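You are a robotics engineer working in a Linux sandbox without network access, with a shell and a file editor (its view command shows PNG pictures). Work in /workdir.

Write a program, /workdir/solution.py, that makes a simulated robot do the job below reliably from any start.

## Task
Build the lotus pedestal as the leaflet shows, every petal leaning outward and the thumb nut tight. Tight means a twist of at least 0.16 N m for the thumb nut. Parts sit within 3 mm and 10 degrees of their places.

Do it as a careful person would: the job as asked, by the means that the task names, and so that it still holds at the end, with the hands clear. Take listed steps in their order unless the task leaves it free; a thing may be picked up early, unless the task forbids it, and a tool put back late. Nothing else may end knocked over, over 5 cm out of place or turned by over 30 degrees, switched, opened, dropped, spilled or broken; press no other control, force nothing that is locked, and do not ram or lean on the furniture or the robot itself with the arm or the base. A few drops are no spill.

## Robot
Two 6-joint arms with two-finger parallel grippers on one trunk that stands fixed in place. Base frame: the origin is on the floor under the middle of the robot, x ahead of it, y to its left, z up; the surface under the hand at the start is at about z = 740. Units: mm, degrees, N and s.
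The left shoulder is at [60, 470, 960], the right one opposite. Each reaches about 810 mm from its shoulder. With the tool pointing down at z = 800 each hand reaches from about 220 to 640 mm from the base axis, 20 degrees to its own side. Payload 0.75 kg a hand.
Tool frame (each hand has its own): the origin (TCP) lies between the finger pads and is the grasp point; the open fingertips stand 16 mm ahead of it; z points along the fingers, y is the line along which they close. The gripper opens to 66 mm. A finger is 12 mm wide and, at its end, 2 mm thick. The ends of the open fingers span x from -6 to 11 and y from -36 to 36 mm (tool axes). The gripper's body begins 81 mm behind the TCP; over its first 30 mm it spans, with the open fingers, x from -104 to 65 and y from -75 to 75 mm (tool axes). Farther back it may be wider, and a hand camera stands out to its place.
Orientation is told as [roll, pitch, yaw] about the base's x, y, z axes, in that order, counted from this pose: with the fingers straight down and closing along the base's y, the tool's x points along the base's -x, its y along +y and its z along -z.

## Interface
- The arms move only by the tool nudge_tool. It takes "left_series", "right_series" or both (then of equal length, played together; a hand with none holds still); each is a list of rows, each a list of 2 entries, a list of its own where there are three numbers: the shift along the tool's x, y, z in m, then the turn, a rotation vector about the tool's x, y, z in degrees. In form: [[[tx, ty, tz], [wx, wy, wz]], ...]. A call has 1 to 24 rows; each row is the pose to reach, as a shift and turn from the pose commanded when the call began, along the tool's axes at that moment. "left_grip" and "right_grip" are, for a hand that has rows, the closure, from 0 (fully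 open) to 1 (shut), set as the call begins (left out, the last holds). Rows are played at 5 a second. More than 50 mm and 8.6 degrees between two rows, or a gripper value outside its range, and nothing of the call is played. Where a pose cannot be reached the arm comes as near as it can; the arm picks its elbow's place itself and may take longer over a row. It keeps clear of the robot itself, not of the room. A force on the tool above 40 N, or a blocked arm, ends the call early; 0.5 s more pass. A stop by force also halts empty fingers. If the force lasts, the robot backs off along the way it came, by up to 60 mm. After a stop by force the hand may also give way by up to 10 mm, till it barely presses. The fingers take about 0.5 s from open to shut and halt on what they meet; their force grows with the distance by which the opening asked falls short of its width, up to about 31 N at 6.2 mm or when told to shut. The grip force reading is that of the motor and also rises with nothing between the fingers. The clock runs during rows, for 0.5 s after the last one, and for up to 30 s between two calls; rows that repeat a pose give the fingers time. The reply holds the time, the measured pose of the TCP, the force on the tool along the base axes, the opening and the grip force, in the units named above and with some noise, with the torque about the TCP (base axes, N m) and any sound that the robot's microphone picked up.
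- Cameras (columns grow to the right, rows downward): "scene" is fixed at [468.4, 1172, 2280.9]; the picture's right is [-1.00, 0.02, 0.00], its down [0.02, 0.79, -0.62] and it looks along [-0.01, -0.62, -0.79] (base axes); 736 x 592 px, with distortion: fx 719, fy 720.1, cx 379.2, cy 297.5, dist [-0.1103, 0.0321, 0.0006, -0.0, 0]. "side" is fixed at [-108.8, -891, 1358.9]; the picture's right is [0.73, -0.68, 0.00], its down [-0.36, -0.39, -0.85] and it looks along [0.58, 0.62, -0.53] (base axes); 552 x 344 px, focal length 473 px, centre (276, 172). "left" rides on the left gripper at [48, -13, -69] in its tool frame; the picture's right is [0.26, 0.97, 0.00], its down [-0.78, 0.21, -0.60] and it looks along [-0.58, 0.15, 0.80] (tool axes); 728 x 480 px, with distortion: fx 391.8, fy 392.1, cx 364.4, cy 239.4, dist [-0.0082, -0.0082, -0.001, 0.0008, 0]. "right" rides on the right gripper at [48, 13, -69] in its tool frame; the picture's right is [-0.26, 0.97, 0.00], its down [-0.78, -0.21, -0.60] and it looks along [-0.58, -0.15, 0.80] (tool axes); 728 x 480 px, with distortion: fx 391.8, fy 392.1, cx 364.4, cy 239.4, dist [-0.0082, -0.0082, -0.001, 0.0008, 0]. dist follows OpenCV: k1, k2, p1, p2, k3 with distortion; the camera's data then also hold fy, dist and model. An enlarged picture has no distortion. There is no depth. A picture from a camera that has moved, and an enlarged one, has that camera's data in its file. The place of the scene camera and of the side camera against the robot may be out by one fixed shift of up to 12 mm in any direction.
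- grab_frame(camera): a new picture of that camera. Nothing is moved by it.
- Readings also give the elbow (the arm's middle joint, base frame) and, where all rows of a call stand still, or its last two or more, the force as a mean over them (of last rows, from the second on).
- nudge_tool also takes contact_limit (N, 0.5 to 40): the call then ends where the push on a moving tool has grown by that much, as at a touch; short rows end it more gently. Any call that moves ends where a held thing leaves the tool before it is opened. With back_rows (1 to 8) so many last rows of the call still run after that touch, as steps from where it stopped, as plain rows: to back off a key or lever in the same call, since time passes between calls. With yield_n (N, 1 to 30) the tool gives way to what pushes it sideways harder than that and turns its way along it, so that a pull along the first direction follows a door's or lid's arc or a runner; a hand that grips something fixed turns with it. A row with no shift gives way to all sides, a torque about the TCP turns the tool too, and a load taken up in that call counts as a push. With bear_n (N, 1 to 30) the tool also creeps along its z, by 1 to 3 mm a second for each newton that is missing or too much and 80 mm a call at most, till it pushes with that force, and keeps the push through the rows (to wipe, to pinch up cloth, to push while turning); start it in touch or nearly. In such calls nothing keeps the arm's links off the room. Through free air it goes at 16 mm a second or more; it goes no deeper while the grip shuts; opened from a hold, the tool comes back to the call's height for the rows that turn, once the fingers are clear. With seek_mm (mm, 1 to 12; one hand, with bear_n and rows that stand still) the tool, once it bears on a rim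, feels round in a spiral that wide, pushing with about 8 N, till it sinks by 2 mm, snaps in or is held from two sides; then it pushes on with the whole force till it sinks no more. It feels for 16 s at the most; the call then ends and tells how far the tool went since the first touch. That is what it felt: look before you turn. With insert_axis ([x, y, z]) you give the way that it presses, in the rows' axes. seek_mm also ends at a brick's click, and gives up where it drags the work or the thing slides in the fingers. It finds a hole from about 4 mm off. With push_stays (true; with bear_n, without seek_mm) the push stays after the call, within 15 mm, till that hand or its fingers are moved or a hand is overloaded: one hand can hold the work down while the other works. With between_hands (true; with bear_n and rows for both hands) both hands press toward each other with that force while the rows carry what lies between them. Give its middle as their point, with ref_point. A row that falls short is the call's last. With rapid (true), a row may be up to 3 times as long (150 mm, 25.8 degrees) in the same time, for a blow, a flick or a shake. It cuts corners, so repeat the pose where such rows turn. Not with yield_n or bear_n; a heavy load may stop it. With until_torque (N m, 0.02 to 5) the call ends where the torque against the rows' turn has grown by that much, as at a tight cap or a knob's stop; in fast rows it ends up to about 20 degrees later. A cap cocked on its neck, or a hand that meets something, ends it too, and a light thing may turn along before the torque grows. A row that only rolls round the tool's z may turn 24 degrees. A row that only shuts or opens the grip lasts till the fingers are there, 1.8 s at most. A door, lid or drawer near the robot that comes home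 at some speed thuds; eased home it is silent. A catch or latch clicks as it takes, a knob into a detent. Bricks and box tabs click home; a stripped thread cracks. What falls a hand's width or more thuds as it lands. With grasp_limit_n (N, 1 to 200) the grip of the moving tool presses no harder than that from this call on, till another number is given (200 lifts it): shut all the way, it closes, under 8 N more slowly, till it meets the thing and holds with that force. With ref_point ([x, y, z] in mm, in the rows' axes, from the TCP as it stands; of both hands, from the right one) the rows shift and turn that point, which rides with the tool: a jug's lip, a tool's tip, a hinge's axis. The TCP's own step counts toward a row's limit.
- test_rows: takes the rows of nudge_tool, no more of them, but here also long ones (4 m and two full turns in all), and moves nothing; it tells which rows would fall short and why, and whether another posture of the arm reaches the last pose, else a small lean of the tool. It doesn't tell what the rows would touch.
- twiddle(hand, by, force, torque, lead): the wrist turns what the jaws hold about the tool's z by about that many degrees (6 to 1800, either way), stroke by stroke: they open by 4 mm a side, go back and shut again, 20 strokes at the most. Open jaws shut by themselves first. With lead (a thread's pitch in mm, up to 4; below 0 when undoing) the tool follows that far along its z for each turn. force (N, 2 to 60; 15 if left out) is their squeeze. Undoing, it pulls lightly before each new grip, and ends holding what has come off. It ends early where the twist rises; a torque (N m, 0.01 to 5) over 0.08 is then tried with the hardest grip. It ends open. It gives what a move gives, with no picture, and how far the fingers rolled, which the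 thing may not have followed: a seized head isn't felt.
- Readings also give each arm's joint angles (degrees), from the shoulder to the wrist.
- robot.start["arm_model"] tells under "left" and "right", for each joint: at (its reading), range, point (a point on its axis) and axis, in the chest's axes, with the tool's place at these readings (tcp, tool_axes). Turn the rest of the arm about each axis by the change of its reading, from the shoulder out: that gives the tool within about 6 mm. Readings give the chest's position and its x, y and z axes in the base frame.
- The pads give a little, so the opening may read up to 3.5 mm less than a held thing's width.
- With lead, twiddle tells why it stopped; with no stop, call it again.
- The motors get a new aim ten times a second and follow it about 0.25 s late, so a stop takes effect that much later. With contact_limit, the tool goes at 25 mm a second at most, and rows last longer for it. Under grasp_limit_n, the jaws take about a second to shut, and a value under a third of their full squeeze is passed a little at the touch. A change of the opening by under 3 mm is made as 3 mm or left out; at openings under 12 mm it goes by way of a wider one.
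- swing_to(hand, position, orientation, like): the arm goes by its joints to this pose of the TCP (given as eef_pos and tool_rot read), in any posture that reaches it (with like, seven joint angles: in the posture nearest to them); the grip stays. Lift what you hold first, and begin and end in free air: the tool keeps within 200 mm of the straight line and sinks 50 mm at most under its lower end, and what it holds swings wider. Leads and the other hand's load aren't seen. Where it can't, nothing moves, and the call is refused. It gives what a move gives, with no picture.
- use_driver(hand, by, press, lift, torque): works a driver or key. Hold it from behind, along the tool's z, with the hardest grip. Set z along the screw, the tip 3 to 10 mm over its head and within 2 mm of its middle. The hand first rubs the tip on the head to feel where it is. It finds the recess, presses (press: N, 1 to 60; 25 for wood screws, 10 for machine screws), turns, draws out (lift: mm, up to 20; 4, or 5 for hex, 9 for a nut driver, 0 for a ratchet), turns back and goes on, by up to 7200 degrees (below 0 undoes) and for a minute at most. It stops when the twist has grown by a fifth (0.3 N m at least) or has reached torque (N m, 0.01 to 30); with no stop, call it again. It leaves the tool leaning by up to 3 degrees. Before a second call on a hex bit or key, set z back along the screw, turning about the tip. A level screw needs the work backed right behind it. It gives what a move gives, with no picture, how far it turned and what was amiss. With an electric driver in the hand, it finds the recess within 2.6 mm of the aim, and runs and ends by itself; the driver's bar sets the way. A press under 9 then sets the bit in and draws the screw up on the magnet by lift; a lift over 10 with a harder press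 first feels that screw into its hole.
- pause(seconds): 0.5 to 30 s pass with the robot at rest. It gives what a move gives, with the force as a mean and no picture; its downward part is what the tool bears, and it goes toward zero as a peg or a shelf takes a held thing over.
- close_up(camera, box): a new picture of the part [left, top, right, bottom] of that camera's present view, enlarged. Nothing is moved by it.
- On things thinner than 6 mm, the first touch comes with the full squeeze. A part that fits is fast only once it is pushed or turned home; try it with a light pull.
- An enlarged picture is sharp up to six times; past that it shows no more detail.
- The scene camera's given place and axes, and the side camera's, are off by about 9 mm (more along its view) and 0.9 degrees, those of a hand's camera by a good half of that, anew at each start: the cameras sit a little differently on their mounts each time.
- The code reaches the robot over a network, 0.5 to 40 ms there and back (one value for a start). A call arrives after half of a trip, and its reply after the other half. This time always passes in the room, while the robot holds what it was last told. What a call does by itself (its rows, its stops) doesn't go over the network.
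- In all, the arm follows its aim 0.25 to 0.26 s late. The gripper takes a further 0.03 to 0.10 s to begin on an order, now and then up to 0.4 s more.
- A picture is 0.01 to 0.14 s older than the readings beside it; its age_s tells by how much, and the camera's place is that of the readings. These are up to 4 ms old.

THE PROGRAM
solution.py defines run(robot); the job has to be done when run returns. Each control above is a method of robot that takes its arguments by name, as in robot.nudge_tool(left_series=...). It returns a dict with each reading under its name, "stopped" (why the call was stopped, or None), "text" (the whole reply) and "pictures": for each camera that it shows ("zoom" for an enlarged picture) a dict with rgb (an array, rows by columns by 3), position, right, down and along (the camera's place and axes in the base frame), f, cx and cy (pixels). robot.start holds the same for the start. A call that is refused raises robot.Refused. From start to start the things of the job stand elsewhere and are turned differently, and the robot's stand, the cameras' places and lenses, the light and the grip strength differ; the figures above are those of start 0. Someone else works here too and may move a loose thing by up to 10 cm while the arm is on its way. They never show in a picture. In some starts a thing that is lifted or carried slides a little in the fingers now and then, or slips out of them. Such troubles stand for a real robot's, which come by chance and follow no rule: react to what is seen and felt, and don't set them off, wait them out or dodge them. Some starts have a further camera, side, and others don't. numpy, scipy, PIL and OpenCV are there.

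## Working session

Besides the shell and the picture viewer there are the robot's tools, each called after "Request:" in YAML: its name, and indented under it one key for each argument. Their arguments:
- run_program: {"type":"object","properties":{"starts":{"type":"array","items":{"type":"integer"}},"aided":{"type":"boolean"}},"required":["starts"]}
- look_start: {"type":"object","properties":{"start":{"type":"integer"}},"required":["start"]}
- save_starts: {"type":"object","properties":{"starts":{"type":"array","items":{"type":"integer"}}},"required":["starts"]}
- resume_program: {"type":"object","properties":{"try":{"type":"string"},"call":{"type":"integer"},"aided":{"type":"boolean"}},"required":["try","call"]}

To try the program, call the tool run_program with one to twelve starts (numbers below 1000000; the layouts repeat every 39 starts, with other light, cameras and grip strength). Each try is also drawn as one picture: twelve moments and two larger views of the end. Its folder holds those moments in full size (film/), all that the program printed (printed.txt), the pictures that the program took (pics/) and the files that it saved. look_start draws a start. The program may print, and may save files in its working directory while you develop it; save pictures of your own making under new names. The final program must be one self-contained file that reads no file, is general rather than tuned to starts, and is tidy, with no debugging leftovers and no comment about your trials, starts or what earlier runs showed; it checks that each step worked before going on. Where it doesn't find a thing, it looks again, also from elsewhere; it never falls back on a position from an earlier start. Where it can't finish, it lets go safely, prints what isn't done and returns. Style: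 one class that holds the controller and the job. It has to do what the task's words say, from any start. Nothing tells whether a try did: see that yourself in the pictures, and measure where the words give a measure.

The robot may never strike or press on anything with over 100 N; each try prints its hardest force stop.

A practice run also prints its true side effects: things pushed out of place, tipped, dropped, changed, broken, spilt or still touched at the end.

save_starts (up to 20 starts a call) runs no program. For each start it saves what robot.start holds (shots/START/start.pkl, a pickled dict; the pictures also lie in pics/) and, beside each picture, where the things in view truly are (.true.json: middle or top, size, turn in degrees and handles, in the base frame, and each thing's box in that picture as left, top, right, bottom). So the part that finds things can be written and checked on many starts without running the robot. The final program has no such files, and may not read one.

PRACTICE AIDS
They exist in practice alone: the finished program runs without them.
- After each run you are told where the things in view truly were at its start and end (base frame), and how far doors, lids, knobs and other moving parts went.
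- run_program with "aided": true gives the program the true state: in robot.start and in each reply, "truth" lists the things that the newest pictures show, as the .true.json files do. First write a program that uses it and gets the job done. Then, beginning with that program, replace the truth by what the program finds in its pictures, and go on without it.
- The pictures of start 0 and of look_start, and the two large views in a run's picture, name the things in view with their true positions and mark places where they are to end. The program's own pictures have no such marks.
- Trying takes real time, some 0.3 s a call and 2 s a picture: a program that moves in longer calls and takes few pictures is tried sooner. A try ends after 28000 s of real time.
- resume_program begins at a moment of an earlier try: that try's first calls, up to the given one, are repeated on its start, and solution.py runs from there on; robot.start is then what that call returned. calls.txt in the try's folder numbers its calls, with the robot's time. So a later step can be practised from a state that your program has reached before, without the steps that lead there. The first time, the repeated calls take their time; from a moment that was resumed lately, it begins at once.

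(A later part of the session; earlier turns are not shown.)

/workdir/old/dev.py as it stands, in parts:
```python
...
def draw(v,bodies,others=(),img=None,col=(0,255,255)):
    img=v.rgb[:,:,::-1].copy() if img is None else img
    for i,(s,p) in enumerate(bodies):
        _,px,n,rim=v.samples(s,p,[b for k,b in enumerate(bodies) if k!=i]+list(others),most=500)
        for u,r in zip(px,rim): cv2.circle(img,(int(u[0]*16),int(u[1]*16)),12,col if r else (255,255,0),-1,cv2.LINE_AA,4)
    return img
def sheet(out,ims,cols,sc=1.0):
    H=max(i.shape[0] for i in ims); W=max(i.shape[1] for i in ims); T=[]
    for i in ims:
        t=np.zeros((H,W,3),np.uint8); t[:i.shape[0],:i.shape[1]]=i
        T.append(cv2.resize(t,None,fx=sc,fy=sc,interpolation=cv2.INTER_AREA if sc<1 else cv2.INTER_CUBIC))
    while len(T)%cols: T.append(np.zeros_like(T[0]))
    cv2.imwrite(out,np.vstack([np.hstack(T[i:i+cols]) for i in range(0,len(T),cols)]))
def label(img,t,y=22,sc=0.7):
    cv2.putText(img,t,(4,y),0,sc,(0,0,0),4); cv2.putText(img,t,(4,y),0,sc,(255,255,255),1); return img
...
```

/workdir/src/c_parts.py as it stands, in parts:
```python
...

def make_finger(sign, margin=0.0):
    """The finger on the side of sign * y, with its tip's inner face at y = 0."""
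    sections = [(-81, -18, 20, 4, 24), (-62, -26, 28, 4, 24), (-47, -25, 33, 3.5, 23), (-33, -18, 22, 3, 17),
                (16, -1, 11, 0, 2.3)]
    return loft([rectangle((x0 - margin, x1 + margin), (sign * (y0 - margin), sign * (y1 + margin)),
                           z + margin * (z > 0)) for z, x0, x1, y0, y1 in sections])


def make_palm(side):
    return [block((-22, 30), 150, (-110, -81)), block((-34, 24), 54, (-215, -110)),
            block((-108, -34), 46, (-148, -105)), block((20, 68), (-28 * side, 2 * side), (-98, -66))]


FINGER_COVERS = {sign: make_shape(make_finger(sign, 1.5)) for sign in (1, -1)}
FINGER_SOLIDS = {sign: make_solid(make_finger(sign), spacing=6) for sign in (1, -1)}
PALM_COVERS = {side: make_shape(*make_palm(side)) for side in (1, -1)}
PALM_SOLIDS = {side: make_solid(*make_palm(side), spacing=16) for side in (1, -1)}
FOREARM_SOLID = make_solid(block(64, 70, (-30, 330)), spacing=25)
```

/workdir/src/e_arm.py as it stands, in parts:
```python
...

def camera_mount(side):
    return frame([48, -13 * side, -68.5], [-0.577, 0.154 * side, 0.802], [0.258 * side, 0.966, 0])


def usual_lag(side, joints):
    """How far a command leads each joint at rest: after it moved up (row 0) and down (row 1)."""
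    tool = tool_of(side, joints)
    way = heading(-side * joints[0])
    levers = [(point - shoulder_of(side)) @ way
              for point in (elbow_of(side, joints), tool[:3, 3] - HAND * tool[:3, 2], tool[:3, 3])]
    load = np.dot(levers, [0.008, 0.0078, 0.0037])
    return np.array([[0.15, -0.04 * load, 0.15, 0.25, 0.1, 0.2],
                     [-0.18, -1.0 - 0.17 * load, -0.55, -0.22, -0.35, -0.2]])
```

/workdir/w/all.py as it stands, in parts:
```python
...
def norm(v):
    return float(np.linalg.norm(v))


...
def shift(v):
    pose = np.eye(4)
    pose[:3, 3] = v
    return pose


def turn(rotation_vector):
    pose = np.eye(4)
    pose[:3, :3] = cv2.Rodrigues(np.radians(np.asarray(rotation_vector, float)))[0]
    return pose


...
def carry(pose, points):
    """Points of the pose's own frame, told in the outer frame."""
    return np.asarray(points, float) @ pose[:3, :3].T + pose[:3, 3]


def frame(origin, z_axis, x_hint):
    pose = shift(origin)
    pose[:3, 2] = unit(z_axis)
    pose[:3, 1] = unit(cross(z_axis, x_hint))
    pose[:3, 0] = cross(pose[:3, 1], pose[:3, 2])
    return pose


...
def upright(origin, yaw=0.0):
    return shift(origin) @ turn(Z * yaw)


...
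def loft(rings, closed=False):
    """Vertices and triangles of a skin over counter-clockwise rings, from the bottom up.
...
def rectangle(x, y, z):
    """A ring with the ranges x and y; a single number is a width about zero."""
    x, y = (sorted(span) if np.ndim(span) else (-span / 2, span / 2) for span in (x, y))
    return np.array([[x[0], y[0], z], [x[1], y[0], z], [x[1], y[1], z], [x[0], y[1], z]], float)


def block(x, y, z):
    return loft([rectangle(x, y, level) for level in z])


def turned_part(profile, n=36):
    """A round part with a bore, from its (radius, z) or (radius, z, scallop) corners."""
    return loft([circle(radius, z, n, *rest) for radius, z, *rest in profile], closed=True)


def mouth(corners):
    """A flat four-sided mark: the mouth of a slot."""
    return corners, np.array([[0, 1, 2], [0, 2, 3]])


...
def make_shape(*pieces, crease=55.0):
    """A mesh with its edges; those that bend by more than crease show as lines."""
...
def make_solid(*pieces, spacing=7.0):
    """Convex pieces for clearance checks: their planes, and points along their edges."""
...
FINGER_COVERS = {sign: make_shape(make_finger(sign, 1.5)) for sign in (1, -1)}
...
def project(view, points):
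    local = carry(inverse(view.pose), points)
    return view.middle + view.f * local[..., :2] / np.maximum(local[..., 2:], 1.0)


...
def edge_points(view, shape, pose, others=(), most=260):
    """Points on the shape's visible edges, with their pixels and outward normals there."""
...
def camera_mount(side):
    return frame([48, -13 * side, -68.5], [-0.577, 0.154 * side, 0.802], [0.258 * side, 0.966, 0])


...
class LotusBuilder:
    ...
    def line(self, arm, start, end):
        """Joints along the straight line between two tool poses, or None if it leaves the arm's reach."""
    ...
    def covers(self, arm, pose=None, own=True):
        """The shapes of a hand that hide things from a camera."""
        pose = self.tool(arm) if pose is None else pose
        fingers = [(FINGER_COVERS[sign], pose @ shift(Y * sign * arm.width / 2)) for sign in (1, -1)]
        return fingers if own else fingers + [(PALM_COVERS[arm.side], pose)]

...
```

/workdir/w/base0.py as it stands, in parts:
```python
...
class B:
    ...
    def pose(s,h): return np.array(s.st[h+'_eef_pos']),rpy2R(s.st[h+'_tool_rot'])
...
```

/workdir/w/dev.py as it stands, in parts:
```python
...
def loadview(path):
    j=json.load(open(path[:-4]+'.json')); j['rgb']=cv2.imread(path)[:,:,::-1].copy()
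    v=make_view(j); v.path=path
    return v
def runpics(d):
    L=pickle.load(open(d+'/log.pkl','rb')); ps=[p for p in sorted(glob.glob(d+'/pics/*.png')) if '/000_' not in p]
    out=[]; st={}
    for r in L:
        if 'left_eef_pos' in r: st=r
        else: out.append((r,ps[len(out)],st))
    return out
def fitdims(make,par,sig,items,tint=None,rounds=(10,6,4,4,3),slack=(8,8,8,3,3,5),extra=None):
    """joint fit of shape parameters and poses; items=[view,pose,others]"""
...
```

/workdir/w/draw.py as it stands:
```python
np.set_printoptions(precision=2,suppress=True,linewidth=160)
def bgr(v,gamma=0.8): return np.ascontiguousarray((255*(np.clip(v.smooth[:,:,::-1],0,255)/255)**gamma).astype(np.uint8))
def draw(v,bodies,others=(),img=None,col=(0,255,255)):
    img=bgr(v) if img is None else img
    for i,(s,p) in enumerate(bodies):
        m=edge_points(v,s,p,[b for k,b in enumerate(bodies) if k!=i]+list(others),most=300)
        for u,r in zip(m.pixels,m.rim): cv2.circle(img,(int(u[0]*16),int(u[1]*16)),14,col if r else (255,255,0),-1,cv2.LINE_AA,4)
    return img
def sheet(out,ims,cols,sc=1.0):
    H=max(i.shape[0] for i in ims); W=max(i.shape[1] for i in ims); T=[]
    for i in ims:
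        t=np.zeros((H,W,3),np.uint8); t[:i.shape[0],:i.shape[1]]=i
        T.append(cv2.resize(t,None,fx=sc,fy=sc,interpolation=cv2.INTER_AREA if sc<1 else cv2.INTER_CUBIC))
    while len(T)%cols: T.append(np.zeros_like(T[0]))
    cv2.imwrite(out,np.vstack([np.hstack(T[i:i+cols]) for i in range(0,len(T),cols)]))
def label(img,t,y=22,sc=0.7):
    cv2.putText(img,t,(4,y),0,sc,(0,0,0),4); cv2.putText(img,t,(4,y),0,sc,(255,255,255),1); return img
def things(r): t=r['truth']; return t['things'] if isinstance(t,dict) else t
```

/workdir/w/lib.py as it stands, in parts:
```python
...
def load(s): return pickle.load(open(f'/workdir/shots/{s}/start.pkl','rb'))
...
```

View /tmp/a.png

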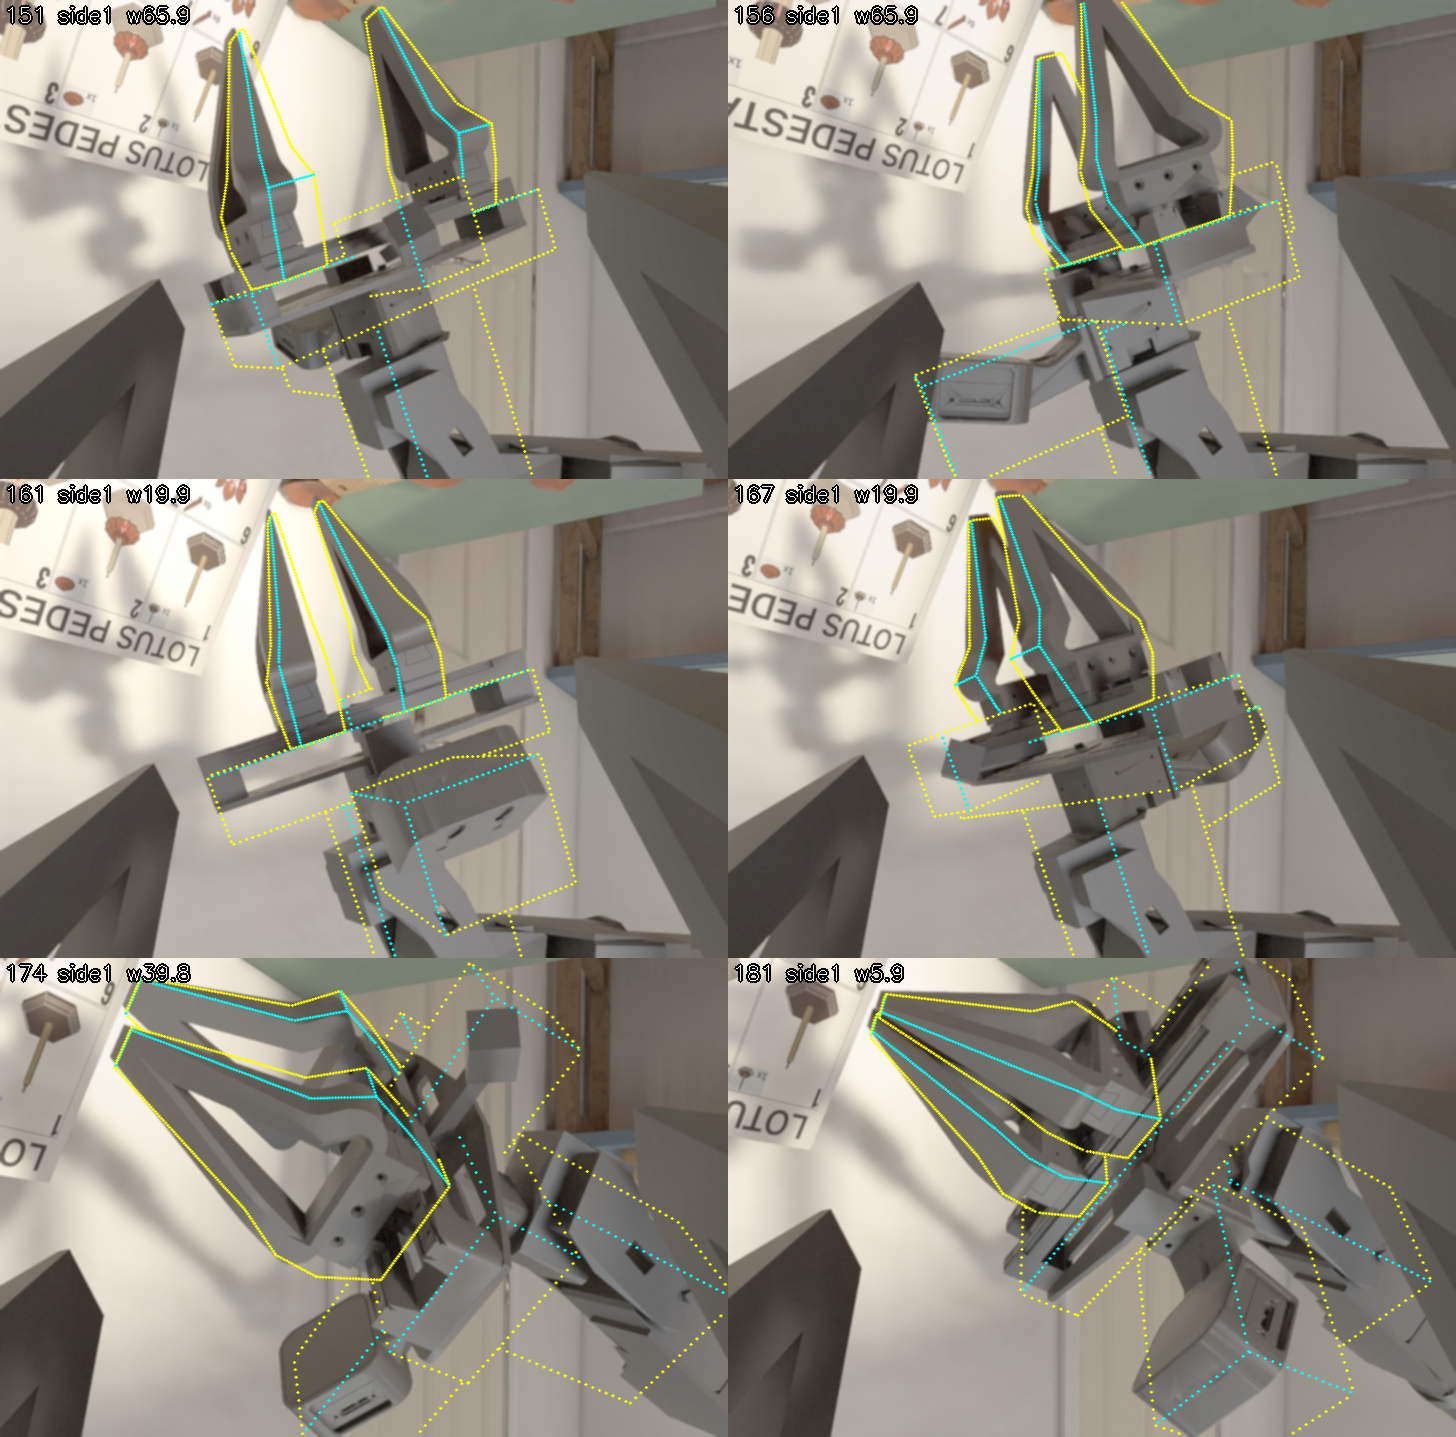

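```bash
cd /workdir; cat > w/g2.py <<'E'
exec(open('/workdir/w/dev.py').read())
d='runs/010_start3'
D=pickle.load(open(d+'/views.pkl','rb')); pics=runpics(d); byn={r['n']:p for r,p,st in pics}
items=[]
for V in D['views']:
    if V['tag']=='gripper':
        v=loadview(byn[V['n']]); v.pose=V['pose']; own='zoom' not in byn[V['n']]; s=V['side'] if own else -V['side']
        v.smooth=(255*(v.smooth/255)**0.6).astype(np.float32); v.n=V['n']
        if not own:
            o=V['tools'][-s]; v.covers=[(FINGER_COVERS[sg],o@shift(Y*sg*V['widths'][-s]/2)) for sg in (1,-1)]
        items.append([v,V['tools'][s].copy(),[],s,V['widths'][s]]); v.own=own
def mk(p,s,w):
    F=p[:25].reshape(5,5); parts=[]
    for sg in (1,-1):
        parts.append(loft([rectangle((x0,x1),(sg*(y0+w/2),sg*(y1+w/2)),z) for z,x0,x1,y0,y1 in F]))
    q=p[25:]
    parts.append(block((q[0],q[1]),q[2],(q[3],q[4])))
    T=shift([q[5],0,q[6]])@turn(Y*25); pts,f=block(42,42,(-23,0)); parts.append((carry(T,pts),f))
    T=camera_mount(s); pts,f=block(q[7],q[8],(q[9],q[10])); parts.append((carry(T,pts),f))
    return make_shape(*parts)
par=[-78,-16,18,7,24, -60,-24,27,7,24, -47,-24,30,6,22, -33,-17,21,4.5,17, 16,-1,11,0,2.3, -20,18,150,-97,-80, -82,-108, 20,20,-28,-8]
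sig=[3,3,3,2,2]*4+[.5,1,1,.5,.5]+[5]*5+[5,5]+[5]*4
par,sd,sup=fitdims(mk,par,sig,items,rounds=(12,10,8,6,4,4),slack=(1.5,1.5,1.5,.5,.5,.5))
print(par[:25].reshape(5,5),par[25:],sup,sep='\n')
ims=[label(draw(it[0],[(mk(par,*it[3:]),it[1])],img=bgr(it[0],0.9)),f"{it[0].n} {it[3]} {it[4]}") for it in items]
sheet('/tmp/a.png',[ims[k] for k in (0,2,4,6,8,10,1,9)],2,0.9)
E
python3 w/g2.py
```

```text
[[-76.09 -16.78  18.91   7.58  26.42]
 [-59.65 -19.08  20.56   7.9   26.48]
 [-49.6  -25.86  31.25   6.8   25.49]
 [-35.82 -20.23  19.61   5.32  24.59]
 [ 16.79  -0.58   9.36  -0.07   1.46]]
[ -16.85   17.29  147.99  -97.61  -82.37  -82.23 -105.82   16.1     3.64  -30.48   -5.56]
[0.69 0.84 0.56 0.81 0.66 0.55 0.52 0.47 0.58 0.63 0.56 0.62 0.7  0.74 0.62 0.75 0.67 0.63 0.55 0.55]
```

View /tmp/a.png

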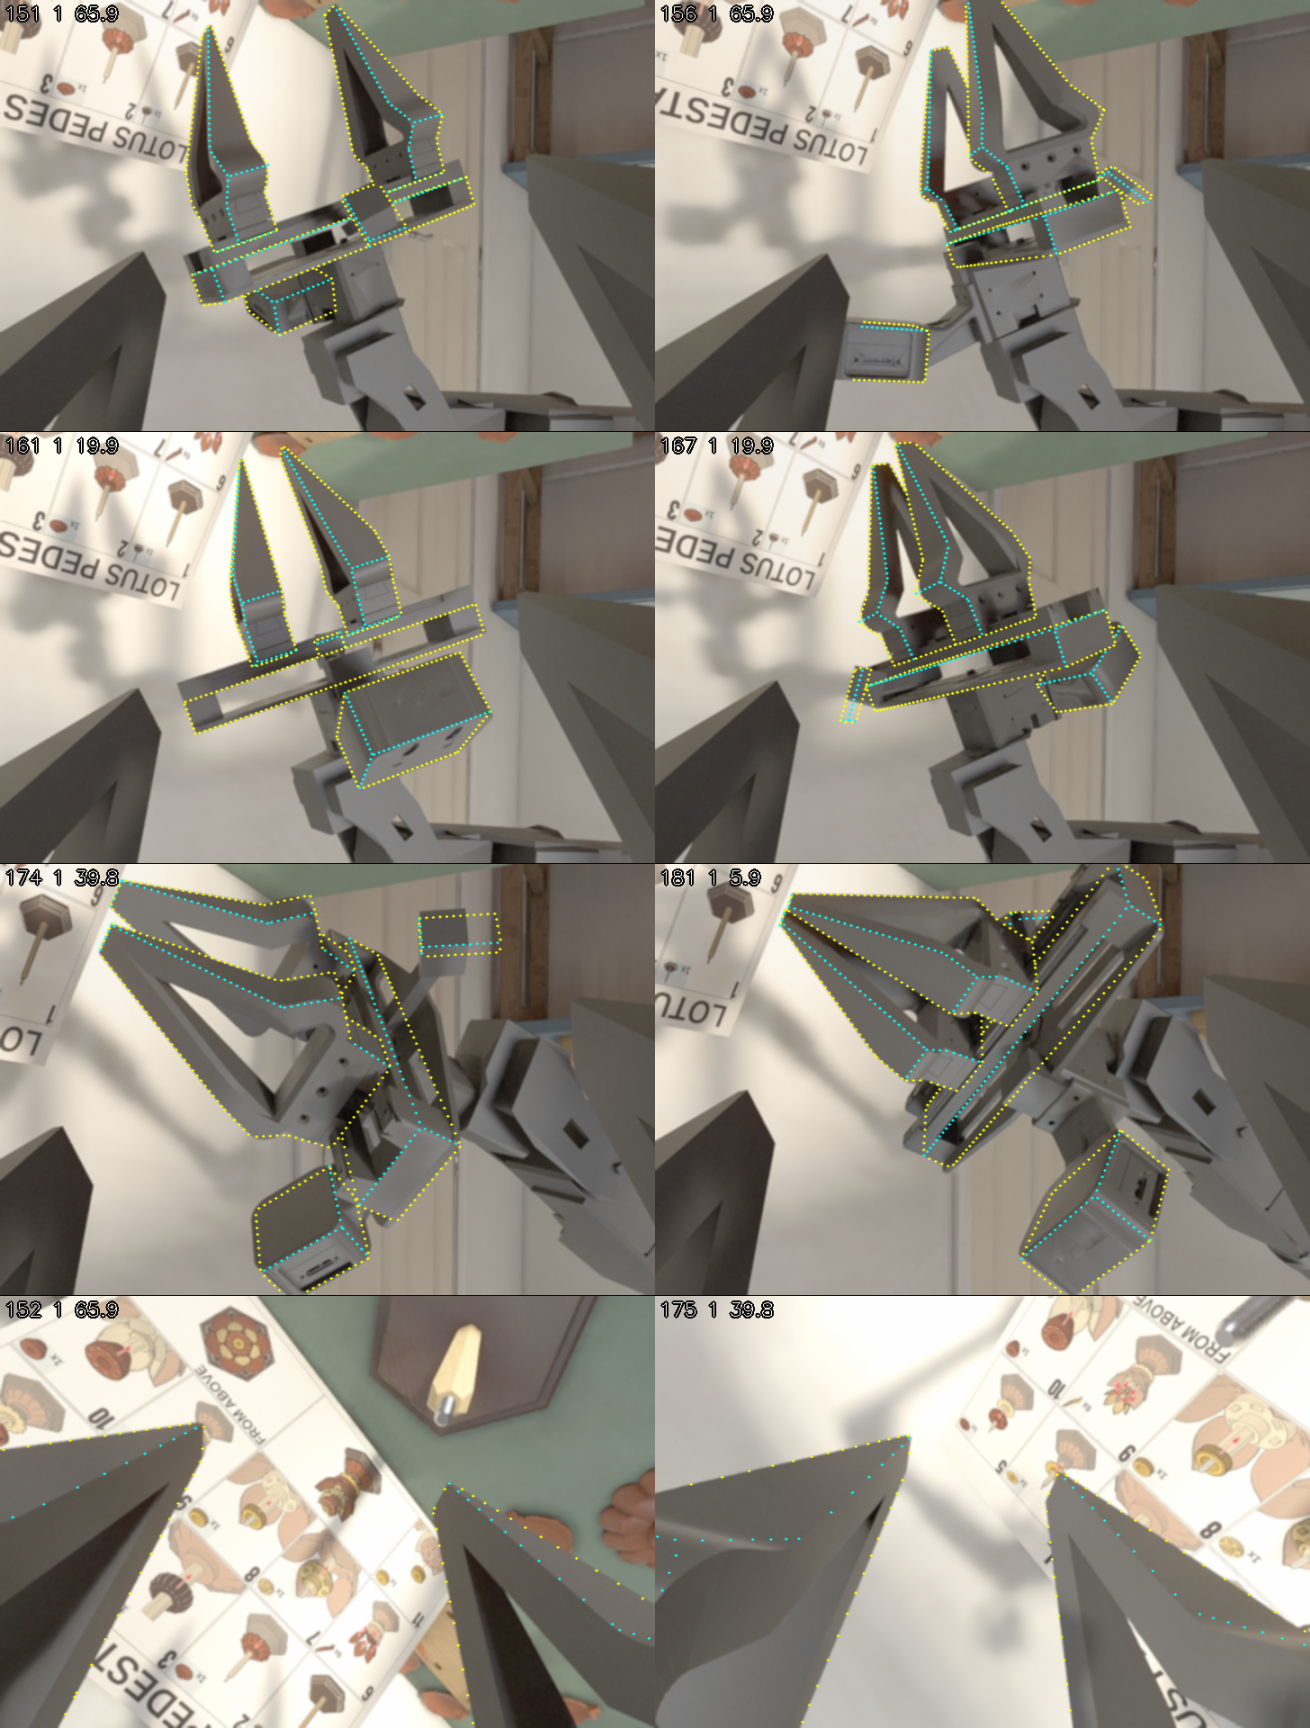

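```bash
cd /workdir; python3 - <<'E'
import re
s=open('src/c_parts.py').read()
i=s.index('def make_finger')
s=s[:i]+'''def make_finger(sign, margin=0.0):
    """The finger on the side of sign * y, with its tip's inner face at y = 0."""
    sections = [(-78, -17, 19, 7.5, 26.5), (-50, -26, 31, 6.8, 25.5), (-35, -20, 20, 5.3, 22), (16.5, -0.8, 9.8, 0, 1.8)]
    return loft([rectangle((x0 - margin, x1 + margin), (sign * (y0 - margin), sign * (y1 + margin)),
                           z + margin * (z > 0)) for z, x0, x1, y0, y1 in sections])


def placed(pose, mesh):
    return carry(pose, mesh[0]), mesh[1]


def camera_mount(side):
    return frame([48, -13 * side, -68.5], [-0.577, 0.154 * side, 0.802], [0.258 * side, 0.966, 0])


def make_palm(side):
    """The rail, the wrist, the bracket, and the cameras on both sides."""
    return [block((-18, 22), 150, (-99, -77)), block((-26, 24), 52, (-215, -99)), block((-64, -26), 30, (-130, -105)),
            placed(shift([-82.3, 0, -106]) @ turn(Y * 25), block(42, 42, (-23, 0))),
            placed(camera_mount(side), block(18, 18, (-24, -4)))]


FINGER_COVERS = {sign: make_shape(make_finger(sign, 1.2)) for sign in (1, -1)}
FINGER_SOLIDS = {sign: make_solid(make_finger(sign), spacing=5) for sign in (1, -1)}
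PALM_COVERS = {side: make_shape(*make_palm(side)) for side in (1, -1)}
PALM_SOLIDS = {side: make_solid(*make_palm(side), spacing=12) for side in (1, -1)}
FOREARM_SOLID = make_solid(block(64, 70, (-30, 330)), spacing=25)

'''
open('src/c_parts.py','w').write(s)
s=open('src/e_arm.py').read()
i=s.index('def camera_mount'); j=s.index('def usual_lag')
open('src/e_arm.py','w').write(s[:i]+s[j:])
E
cat >> w/dev.py <<'E'
def runviews(d,tag=None):
    D=pickle.load(open(d+'/views.pkl','rb')); byn={r['n']:p for r,p,st in runpics(d)}; out=[]
    for V in D['views']:
        if tag and V['tag']!=tag and not (isinstance(tag,tuple) and V['tag'] in tag): continue
        v=loadview(byn[V['n']]); v.pose=V['pose']; v.n=V['n']; v.side=V['side']; v.V=V; v.read=V['read']
        v.covers=[(FINGER_COVERS[sg],V['tools'][s]@shift(Y*sg*V['widths'][s]/2)) for s in (v.side,-v.side) for sg in (1,-1)]+[(PALM_COVERS[-v.side],V['tools'][-v.side])]
        out.append(v)
    return out
def ortho(views,z=740,x=(150,850),y=(-800,800),res=1.0):
    xs=np.arange(x[1],x[0],-res); ys=np.arange(y[1],y[0],-res); G=np.dstack([*np.meshgrid(xs,ys,indexing='ij'),np.full((len(xs),len(ys)),z)])
    out=np.zeros(G.shape,np.uint8); best=np.full(G.shape[:2],-1.0)
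    for v in views:
        p=project(v,G); m=np.full(v.size[::-1],255,np.uint8)
        for s,P in v.covers[:2]: cv2.fillConvexPoly(m,cv2.convexHull(np.clip(project(v,carry(P,s.points)),-5000,5000).astype(np.int32)),0)
        ok=cv2.remap(m,p.astype(np.float32),None,0)>0; d=v.pose[:3,3]-G; q=d[...,2]/np.linalg.norm(d,axis=2)*ok
        im=cv2.remap(bgr(v),p.astype(np.float32),None,1); k=(q>best)&ok; out[k]=im[k]; best[k]=q[k]
    for yy in range(y[0],y[1],100): cv2.line(out,(int((y[1]-yy)/res),0),(int((y[1]-yy)/res),8),(0,255,255)); cv2.putText(out,str(yy),(int((y[1]-yy)/res),20),0,.4,(0,255,255))
    for xx in range(x[0]+50,x[1],100): cv2.line(out,(0,int((x[1]-xx)/res)),(8,int((x[1]-xx)/res)),(0,255,255)); cv2.putText(out,str(xx),(10,int((x[1]-xx)/res)),0,.4,(0,255,255))
    return out
E
cat > w/t.py <<'E'
exec(open('/workdir/w/dev.py').read())
sheet('/tmp/a.png',[ortho(runviews(f'runs/010_start{s}','survey'),x=(150,850)) for s in (3,36,5)],1,0.9)
E
python3 w/t.py
```

```text
(no output)
```

View /tmp/a.png

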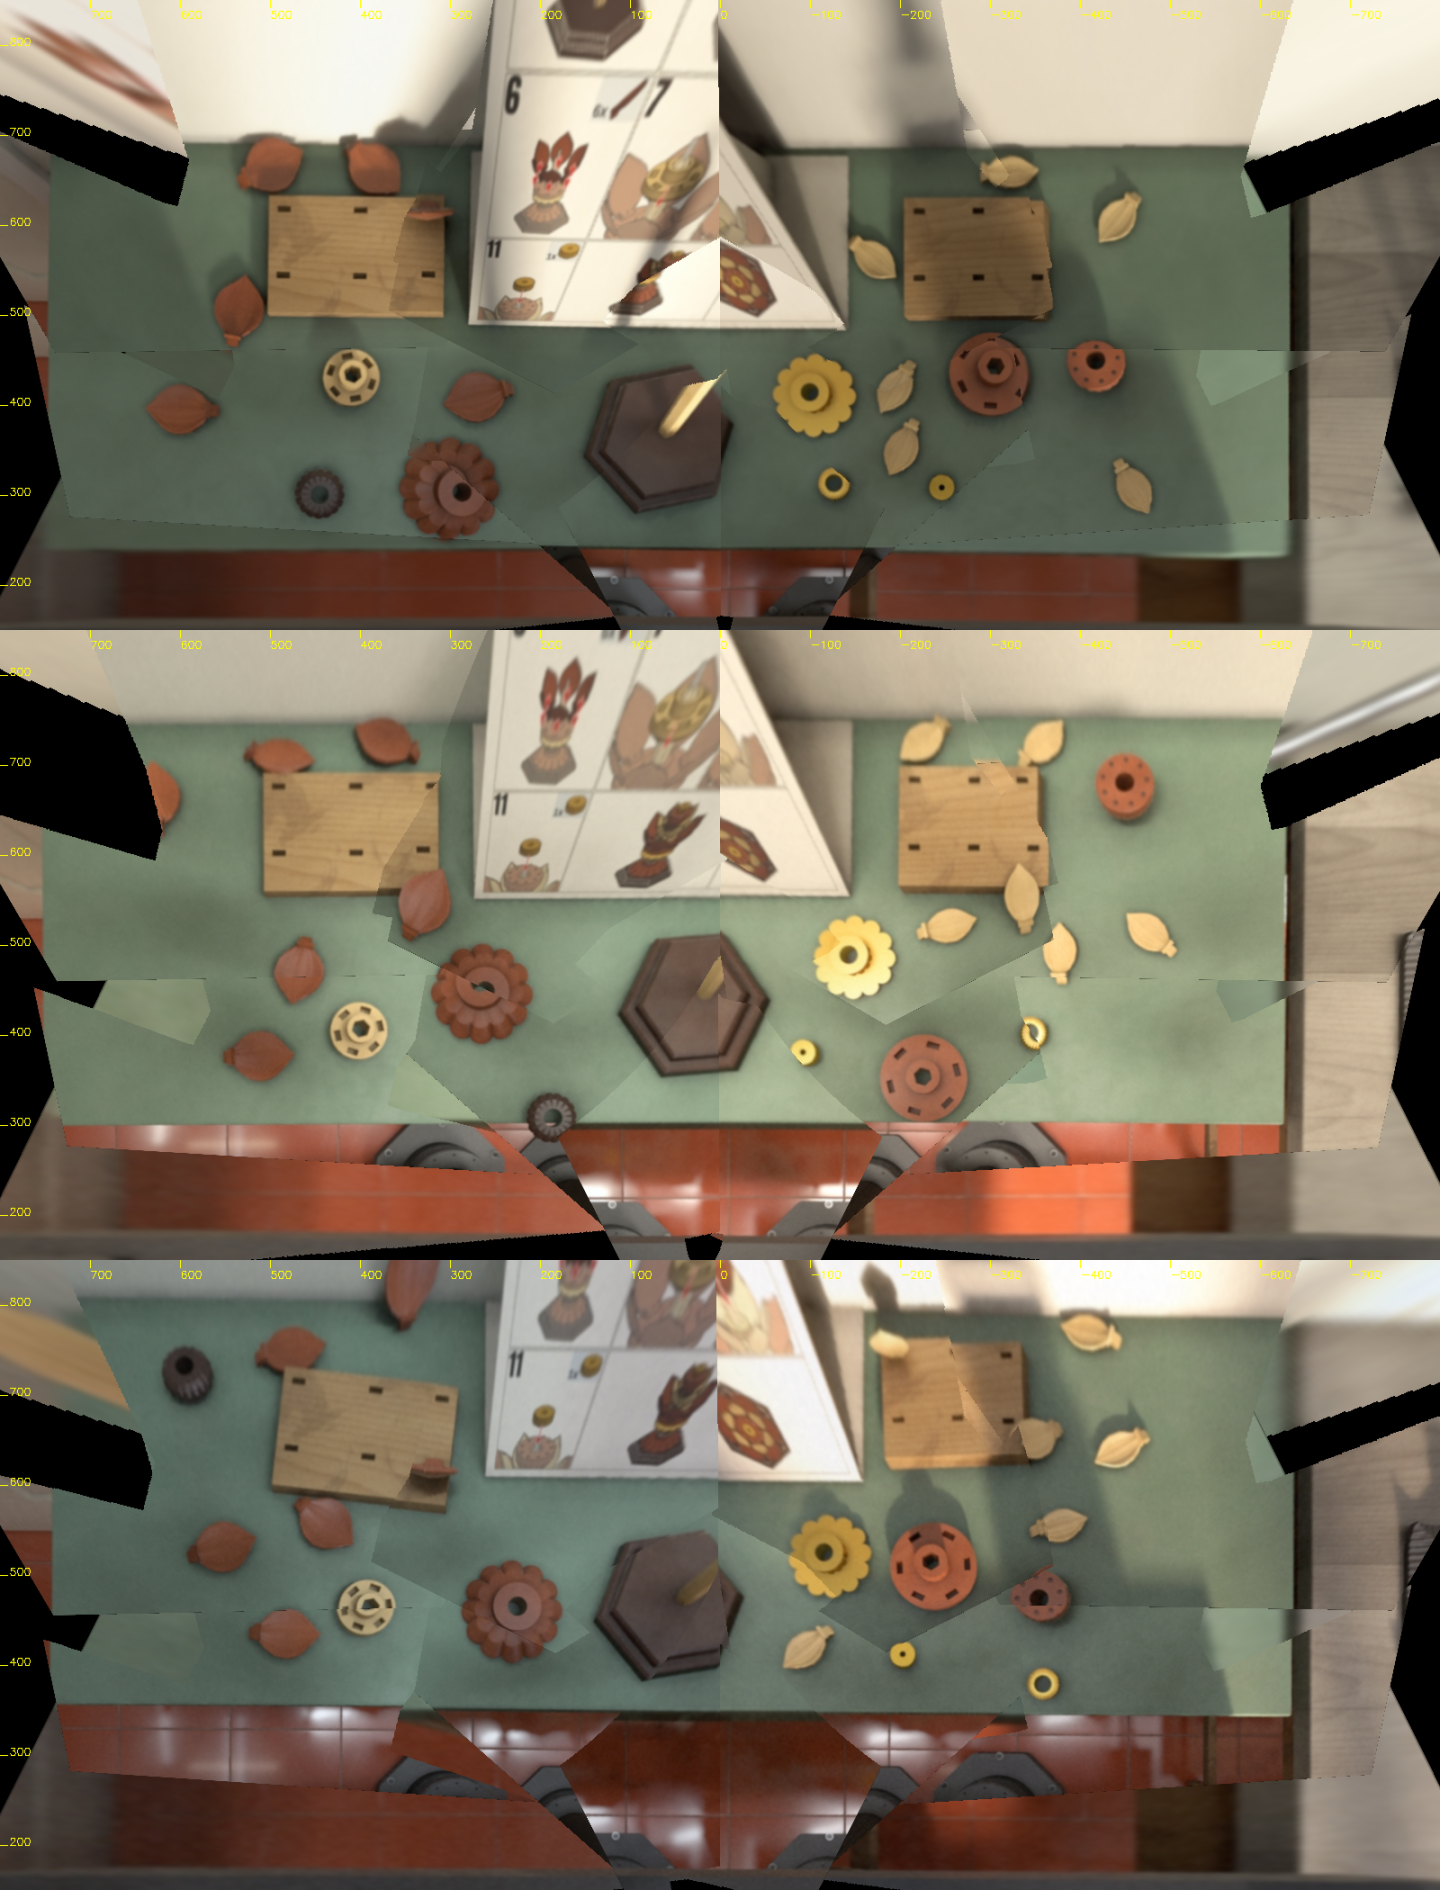

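```bash
cd /workdir; cat > w/g3.py <<'E'
exec(open('/workdir/w/dev.py').read())
R={s:runviews(f'runs/010_start{s}',(None,'survey')) for s in (3,36,5)}
def run(mk,par,sig,poses,rounds=(14,10,8,6,4,4),slack=(6,6,1.5,.3,.3,2),tint=None,minp=60,show=(0,1,2)):
    items=[]
    for s,P in poses.items():
        for v in R[s]:
            S=mk(np.array(par,float)); m=edge_points(v,S,P)
            if len(m.points)>minp: items.append([v,P.copy(),[]])
    par,sd,sup=fitdims(mk,par,sig,items,rounds=rounds,slack=slack,tint=tint)
    print(par,sd,sup,sep='\n'); o=np.argsort(-sup)
    return [label(draw(items[k][0],[(mk(par),items[k][1])]),str(items[k][0].n)) for k in (o[0],o[len(o)//3],o[len(o)//2])]
def rack(p):
    return make_shape(block(p[0],p[1],(0,p[2])),*[mouth(carry(shift([x,y,p[2]+.02]),rectangle(6.5,p[6],0))) for x in p[3:5] for y in (-p[5],0,p[5])])
ims=run(rack,[132,192,18,-20,52,82,13.6],[5]*6+[1],{3:upright([562,404,740],0),36:upright([622,409,740],0),5:upright([645,394,740],-7)})
ims+=run(rack,[132,152,18,-20,52,64,11.6],[5]*6+[1],{3:upright([560,-282,740],0),36:upright([628,-280,740],0),5:upright([688,-258,740],0)})
def leaf(p): return make_shape(loft([rectangle((-p[0],0),p[1],0),rectangle((-p[3]-2,-p[3]),p[1],p[2])]))
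ims+=run(leaf,[192,418,240,20],[8,8,30,30],{3:upright([680,68,740],0),36:upright([744,64,740],0),5:upright([798,52,740],0)},rounds=(30,24,16,10,8,6,4),slack=(6,6,1.5,.3,.3,1))
def nut(p): return make_shape(turned_part([(p[0]-.6,0),(p[0],.6),(p[0],p[1]-.6),(p[0]-.6,p[1]),(p[2],p[1]),(p[2],0)]))
ims+=run(nut,[13,10,3],[2,3,1],{3:upright([307,-245,740],0),36:upright([381,-91,740],0),5:upright([411,-202,740],0)},slack=(8,8,.5,.1,.1,.1),minp=15,tint=warmth)
sheet('/tmp/a.png',ims,3,0.72)
E
python3 w/g3.py
```

```text
[123.8  194.04  17.61 -22.3   58.36  92.25  10.43]
[0.23 0.33 0.13 0.16 0.27 0.24 0.35]
[0.75 0.87 0.93 0.31 0.52 0.54 0.59 0.86 0.53 0.88 0.87 0.86 0.82 0.46 0.78 0.57 0.38 0.66 0.66 0.72 0.27 0.64 0.59 0.74 0.81 0.89 0.53 0.89 0.95 0.26 0.73
 0.69 0.81 0.8  0.87 0.5  0.76 0.85 0.88 0.88]
[124.43 156.41  17.41 -22.21  58.71  73.12  10.74]
[0.23 0.24 0.11 0.17 0.24 0.17 0.23]
[0.46 0.69 0.79 0.85 0.94 0.79 0.83 0.88 0.91 0.88 0.88 0.89 0.81 0.75 0.75 0.34 0.76 0.73 0.63 0.79 0.77 0.82 0.9  0.78 0.89 0.97 0.65 0.8  0.78 0.8  0.86
 0.46 0.74 0.13 0.51 0.64 0.63 0.84 0.89 0.78 0.86 0.78 0.75 0.7  0.83 0.65 0.42 0.6 ]
[191.44 423.11 240.23  50.96]
[0.69 0.42 0.23 0.85]
[1.   0.88 0.81 0.9  0.89 1.   0.45 0.85 0.93 0.72 0.91 0.81 1.   0.97 0.67 0.64 0.9  0.97 0.62 0.88 0.85 0.96 1.   0.88 0.96 0.92 1.   0.28 0.99 0.91 0.9
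 0.97 0.87 0.99 0.97 0.69 0.69 0.92 1.   0.64 0.84 0.96 0.82 0.65 0.81 0.84 1.   0.95 0.93 0.84 0.9  0.82 1.   0.99 0.75 0.84 0.93 0.84 0.63 0.61 0.82]Traceback (most recent call last):
  File "/workdir/w/g3.py", line 19, in <module>
    ims+=run(nut,[13,10,3],[2,3,1],{3:upright([307,-245,740],0),36:upright([381,-91,740],0),5:upright([411,-202,740],0)},slack=(8,8,.5,.1,.1,.1),minp=15,tint=warmth)
         ~~~^^^^^^^^^^^^^^^^^^^^^^^^^^^^^^^^^^^^^^^^^^^^^^^^^^^^^^^^^^^^^^^^^^^^^^^^^^^^^^^^^^^^^^^^^^^^^^^^^^^^^^^^^^^^^^^^^^^^^^^^^^^^^^^^^^^^^^^^^^^^^^^^^^^^^^^^^
  File "/workdir/w/g3.py", line 9, in run
    par,sd,sup=fitdims(mk,par,sig,items,rounds=rounds,slack=slack,tint=tint)
               ~~~~~~~^^^^^^^^^^^^^^^^^^^^^^^^^^^^^^^^^^^^^^^^^^^^^^^^^^^^^^
  File "<string>", line 29, in fitdims
  File "/workdir/w/all.py", line 449, in edges_across
    colours = sum(cv2.remap(view.smooth, (line + along * k).astype(np.float32), None, cv2.INTER_LINEAR,
              ~~~^^^^^^^^^^^^^^^^^^^^^^^^^^^^^^^^^^^^^^^^^^^^^^^^^^^^^^^^^^^^^^^^^^^^^^^^^^^^^^^^^^^^^^
                            borderMode=cv2.BORDER_REPLICATE) for k in (-2, 0, 2)) / 3
                            ^^^^^^^^^^^^^^^^^^^^^^^^^^^^^^^^^^^^^^^^^^^^^^^^^^^^^
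  File "/workdir/w/all.py", line 449, in <genexpr>
    colours = sum(cv2.remap(view.smooth, (line + along * k).astype(np.float32), None, cv2.INTER_LINEAR,
                  ~~~~~~~~~^^^^^^^^^^^^^^^^^^^^^^^^^^^^^^^^^^^^^^^^^^^^^^^^^^^^^^^^^^^^^^^^^^^^^^^^^^^^
                            borderMode=cv2.BORDER_REPLICATE) for k in (-2, 0, 2)) / 3
                            ^^^^^^^^^^^^^^^^^^^^^^^^^^^^^^^^
cv2.error: OpenCV(4.12.0) /io/opencv/modules/imgproc/src/imgwarp.cpp:1703: error: (-215:Assertion failed) !_map1.empty() in function 'remap'
```

View /tmp/a.png

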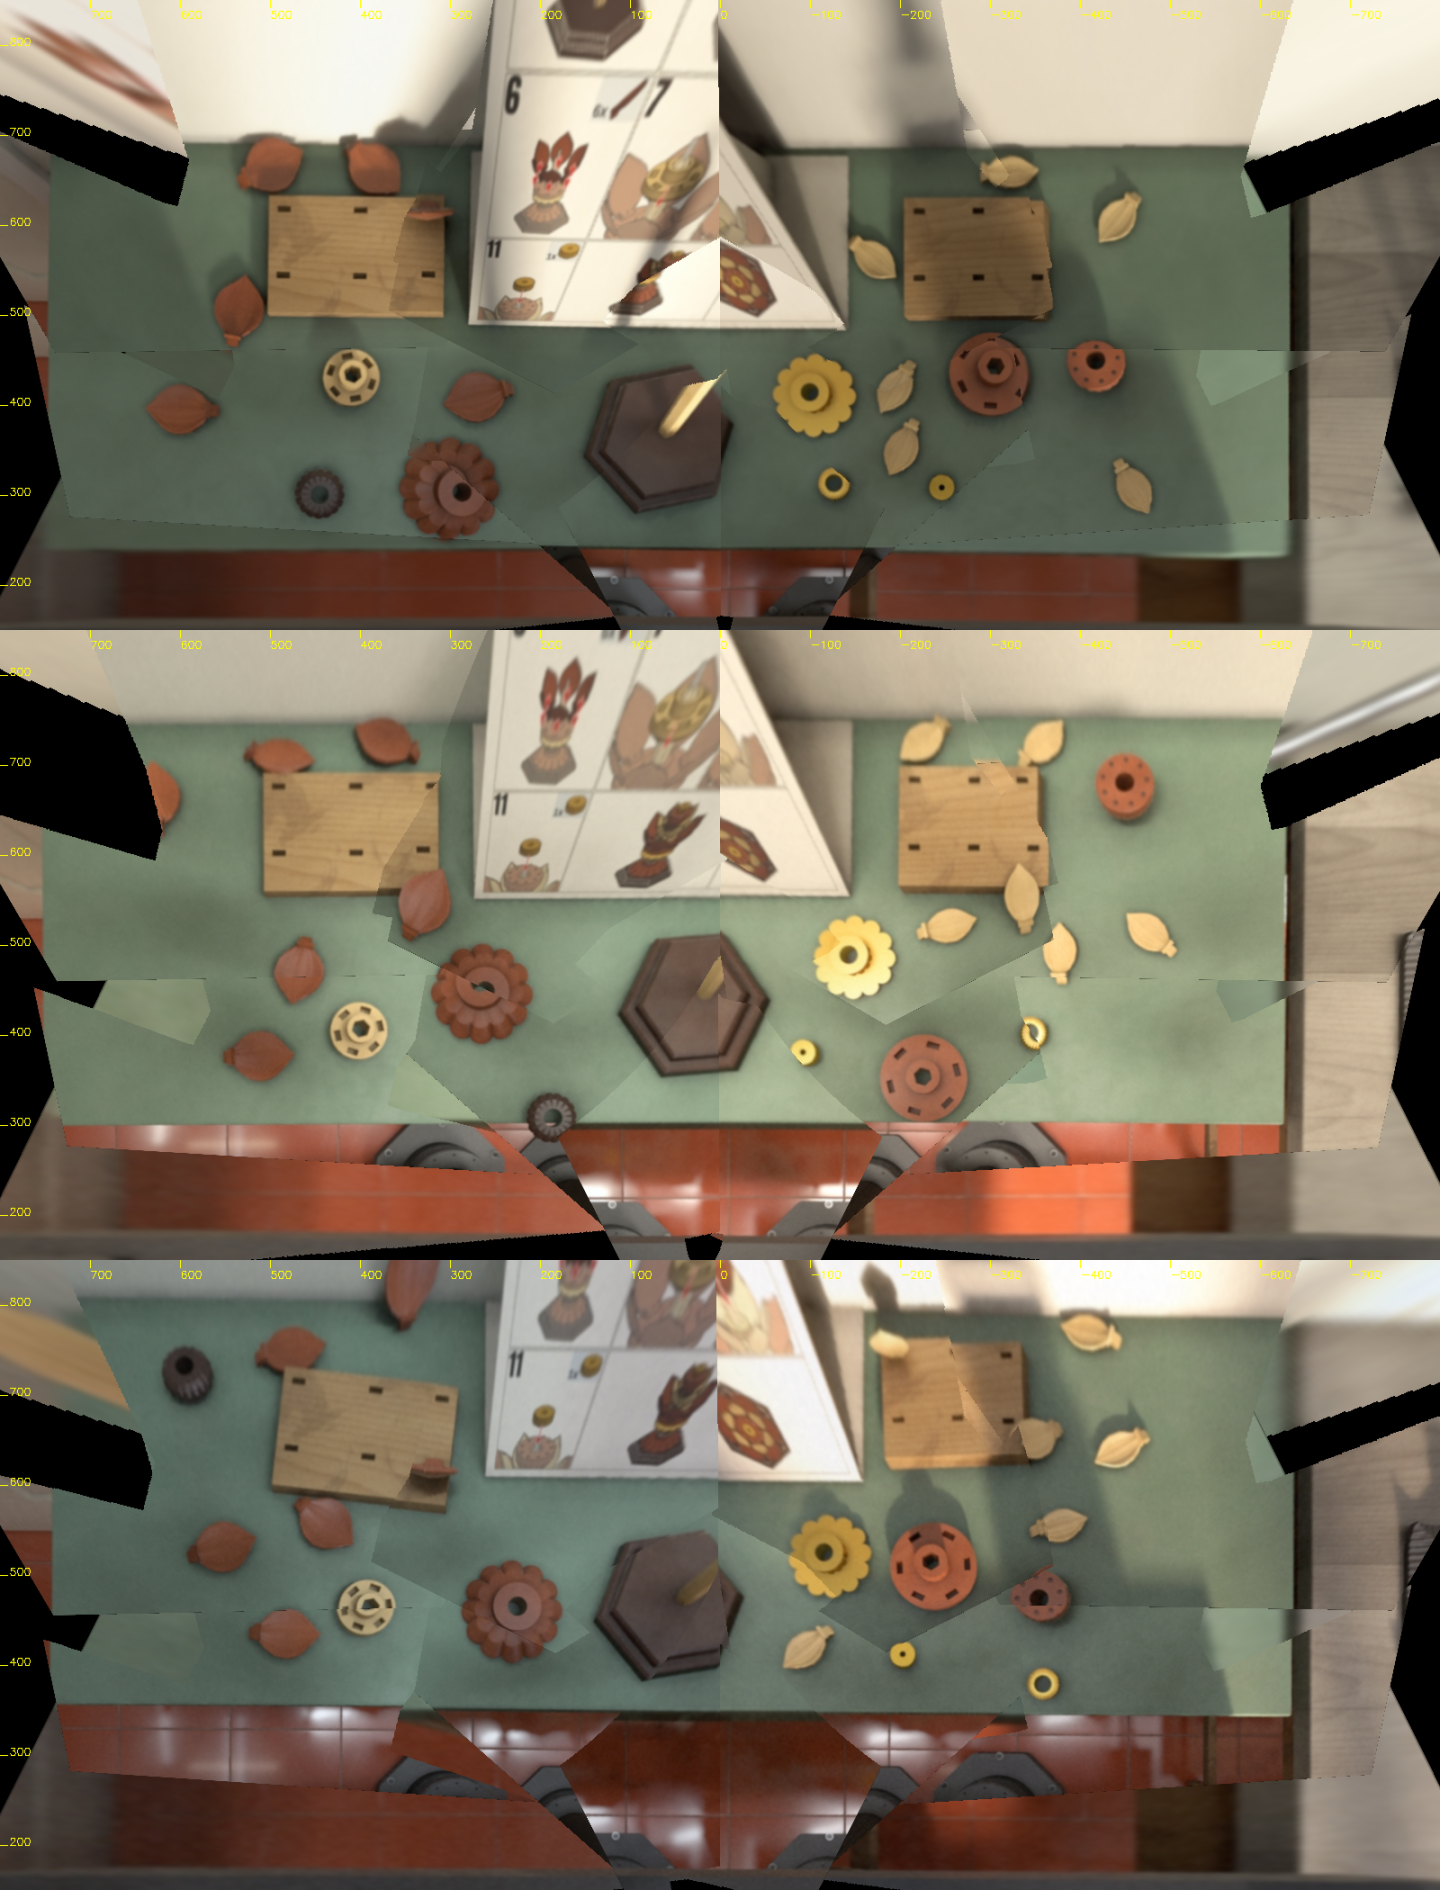

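```bash
cd /workdir; cat > w/t.py <<'E'
exec(open('/workdir/w/dev.py').read())
V=runviews('runs/010_start3','survey')
a=ortho([V[8]],z=757.5,x=(480,700),y=(280,540),res=0.4); b=ortho([V[1]],z=757.5,x=(480,700),y=(-400,-140),res=0.4)
sheet('/tmp/a.png',[a,b],2,1)
E
python3 w/t.py
```

```text
(no output)
```

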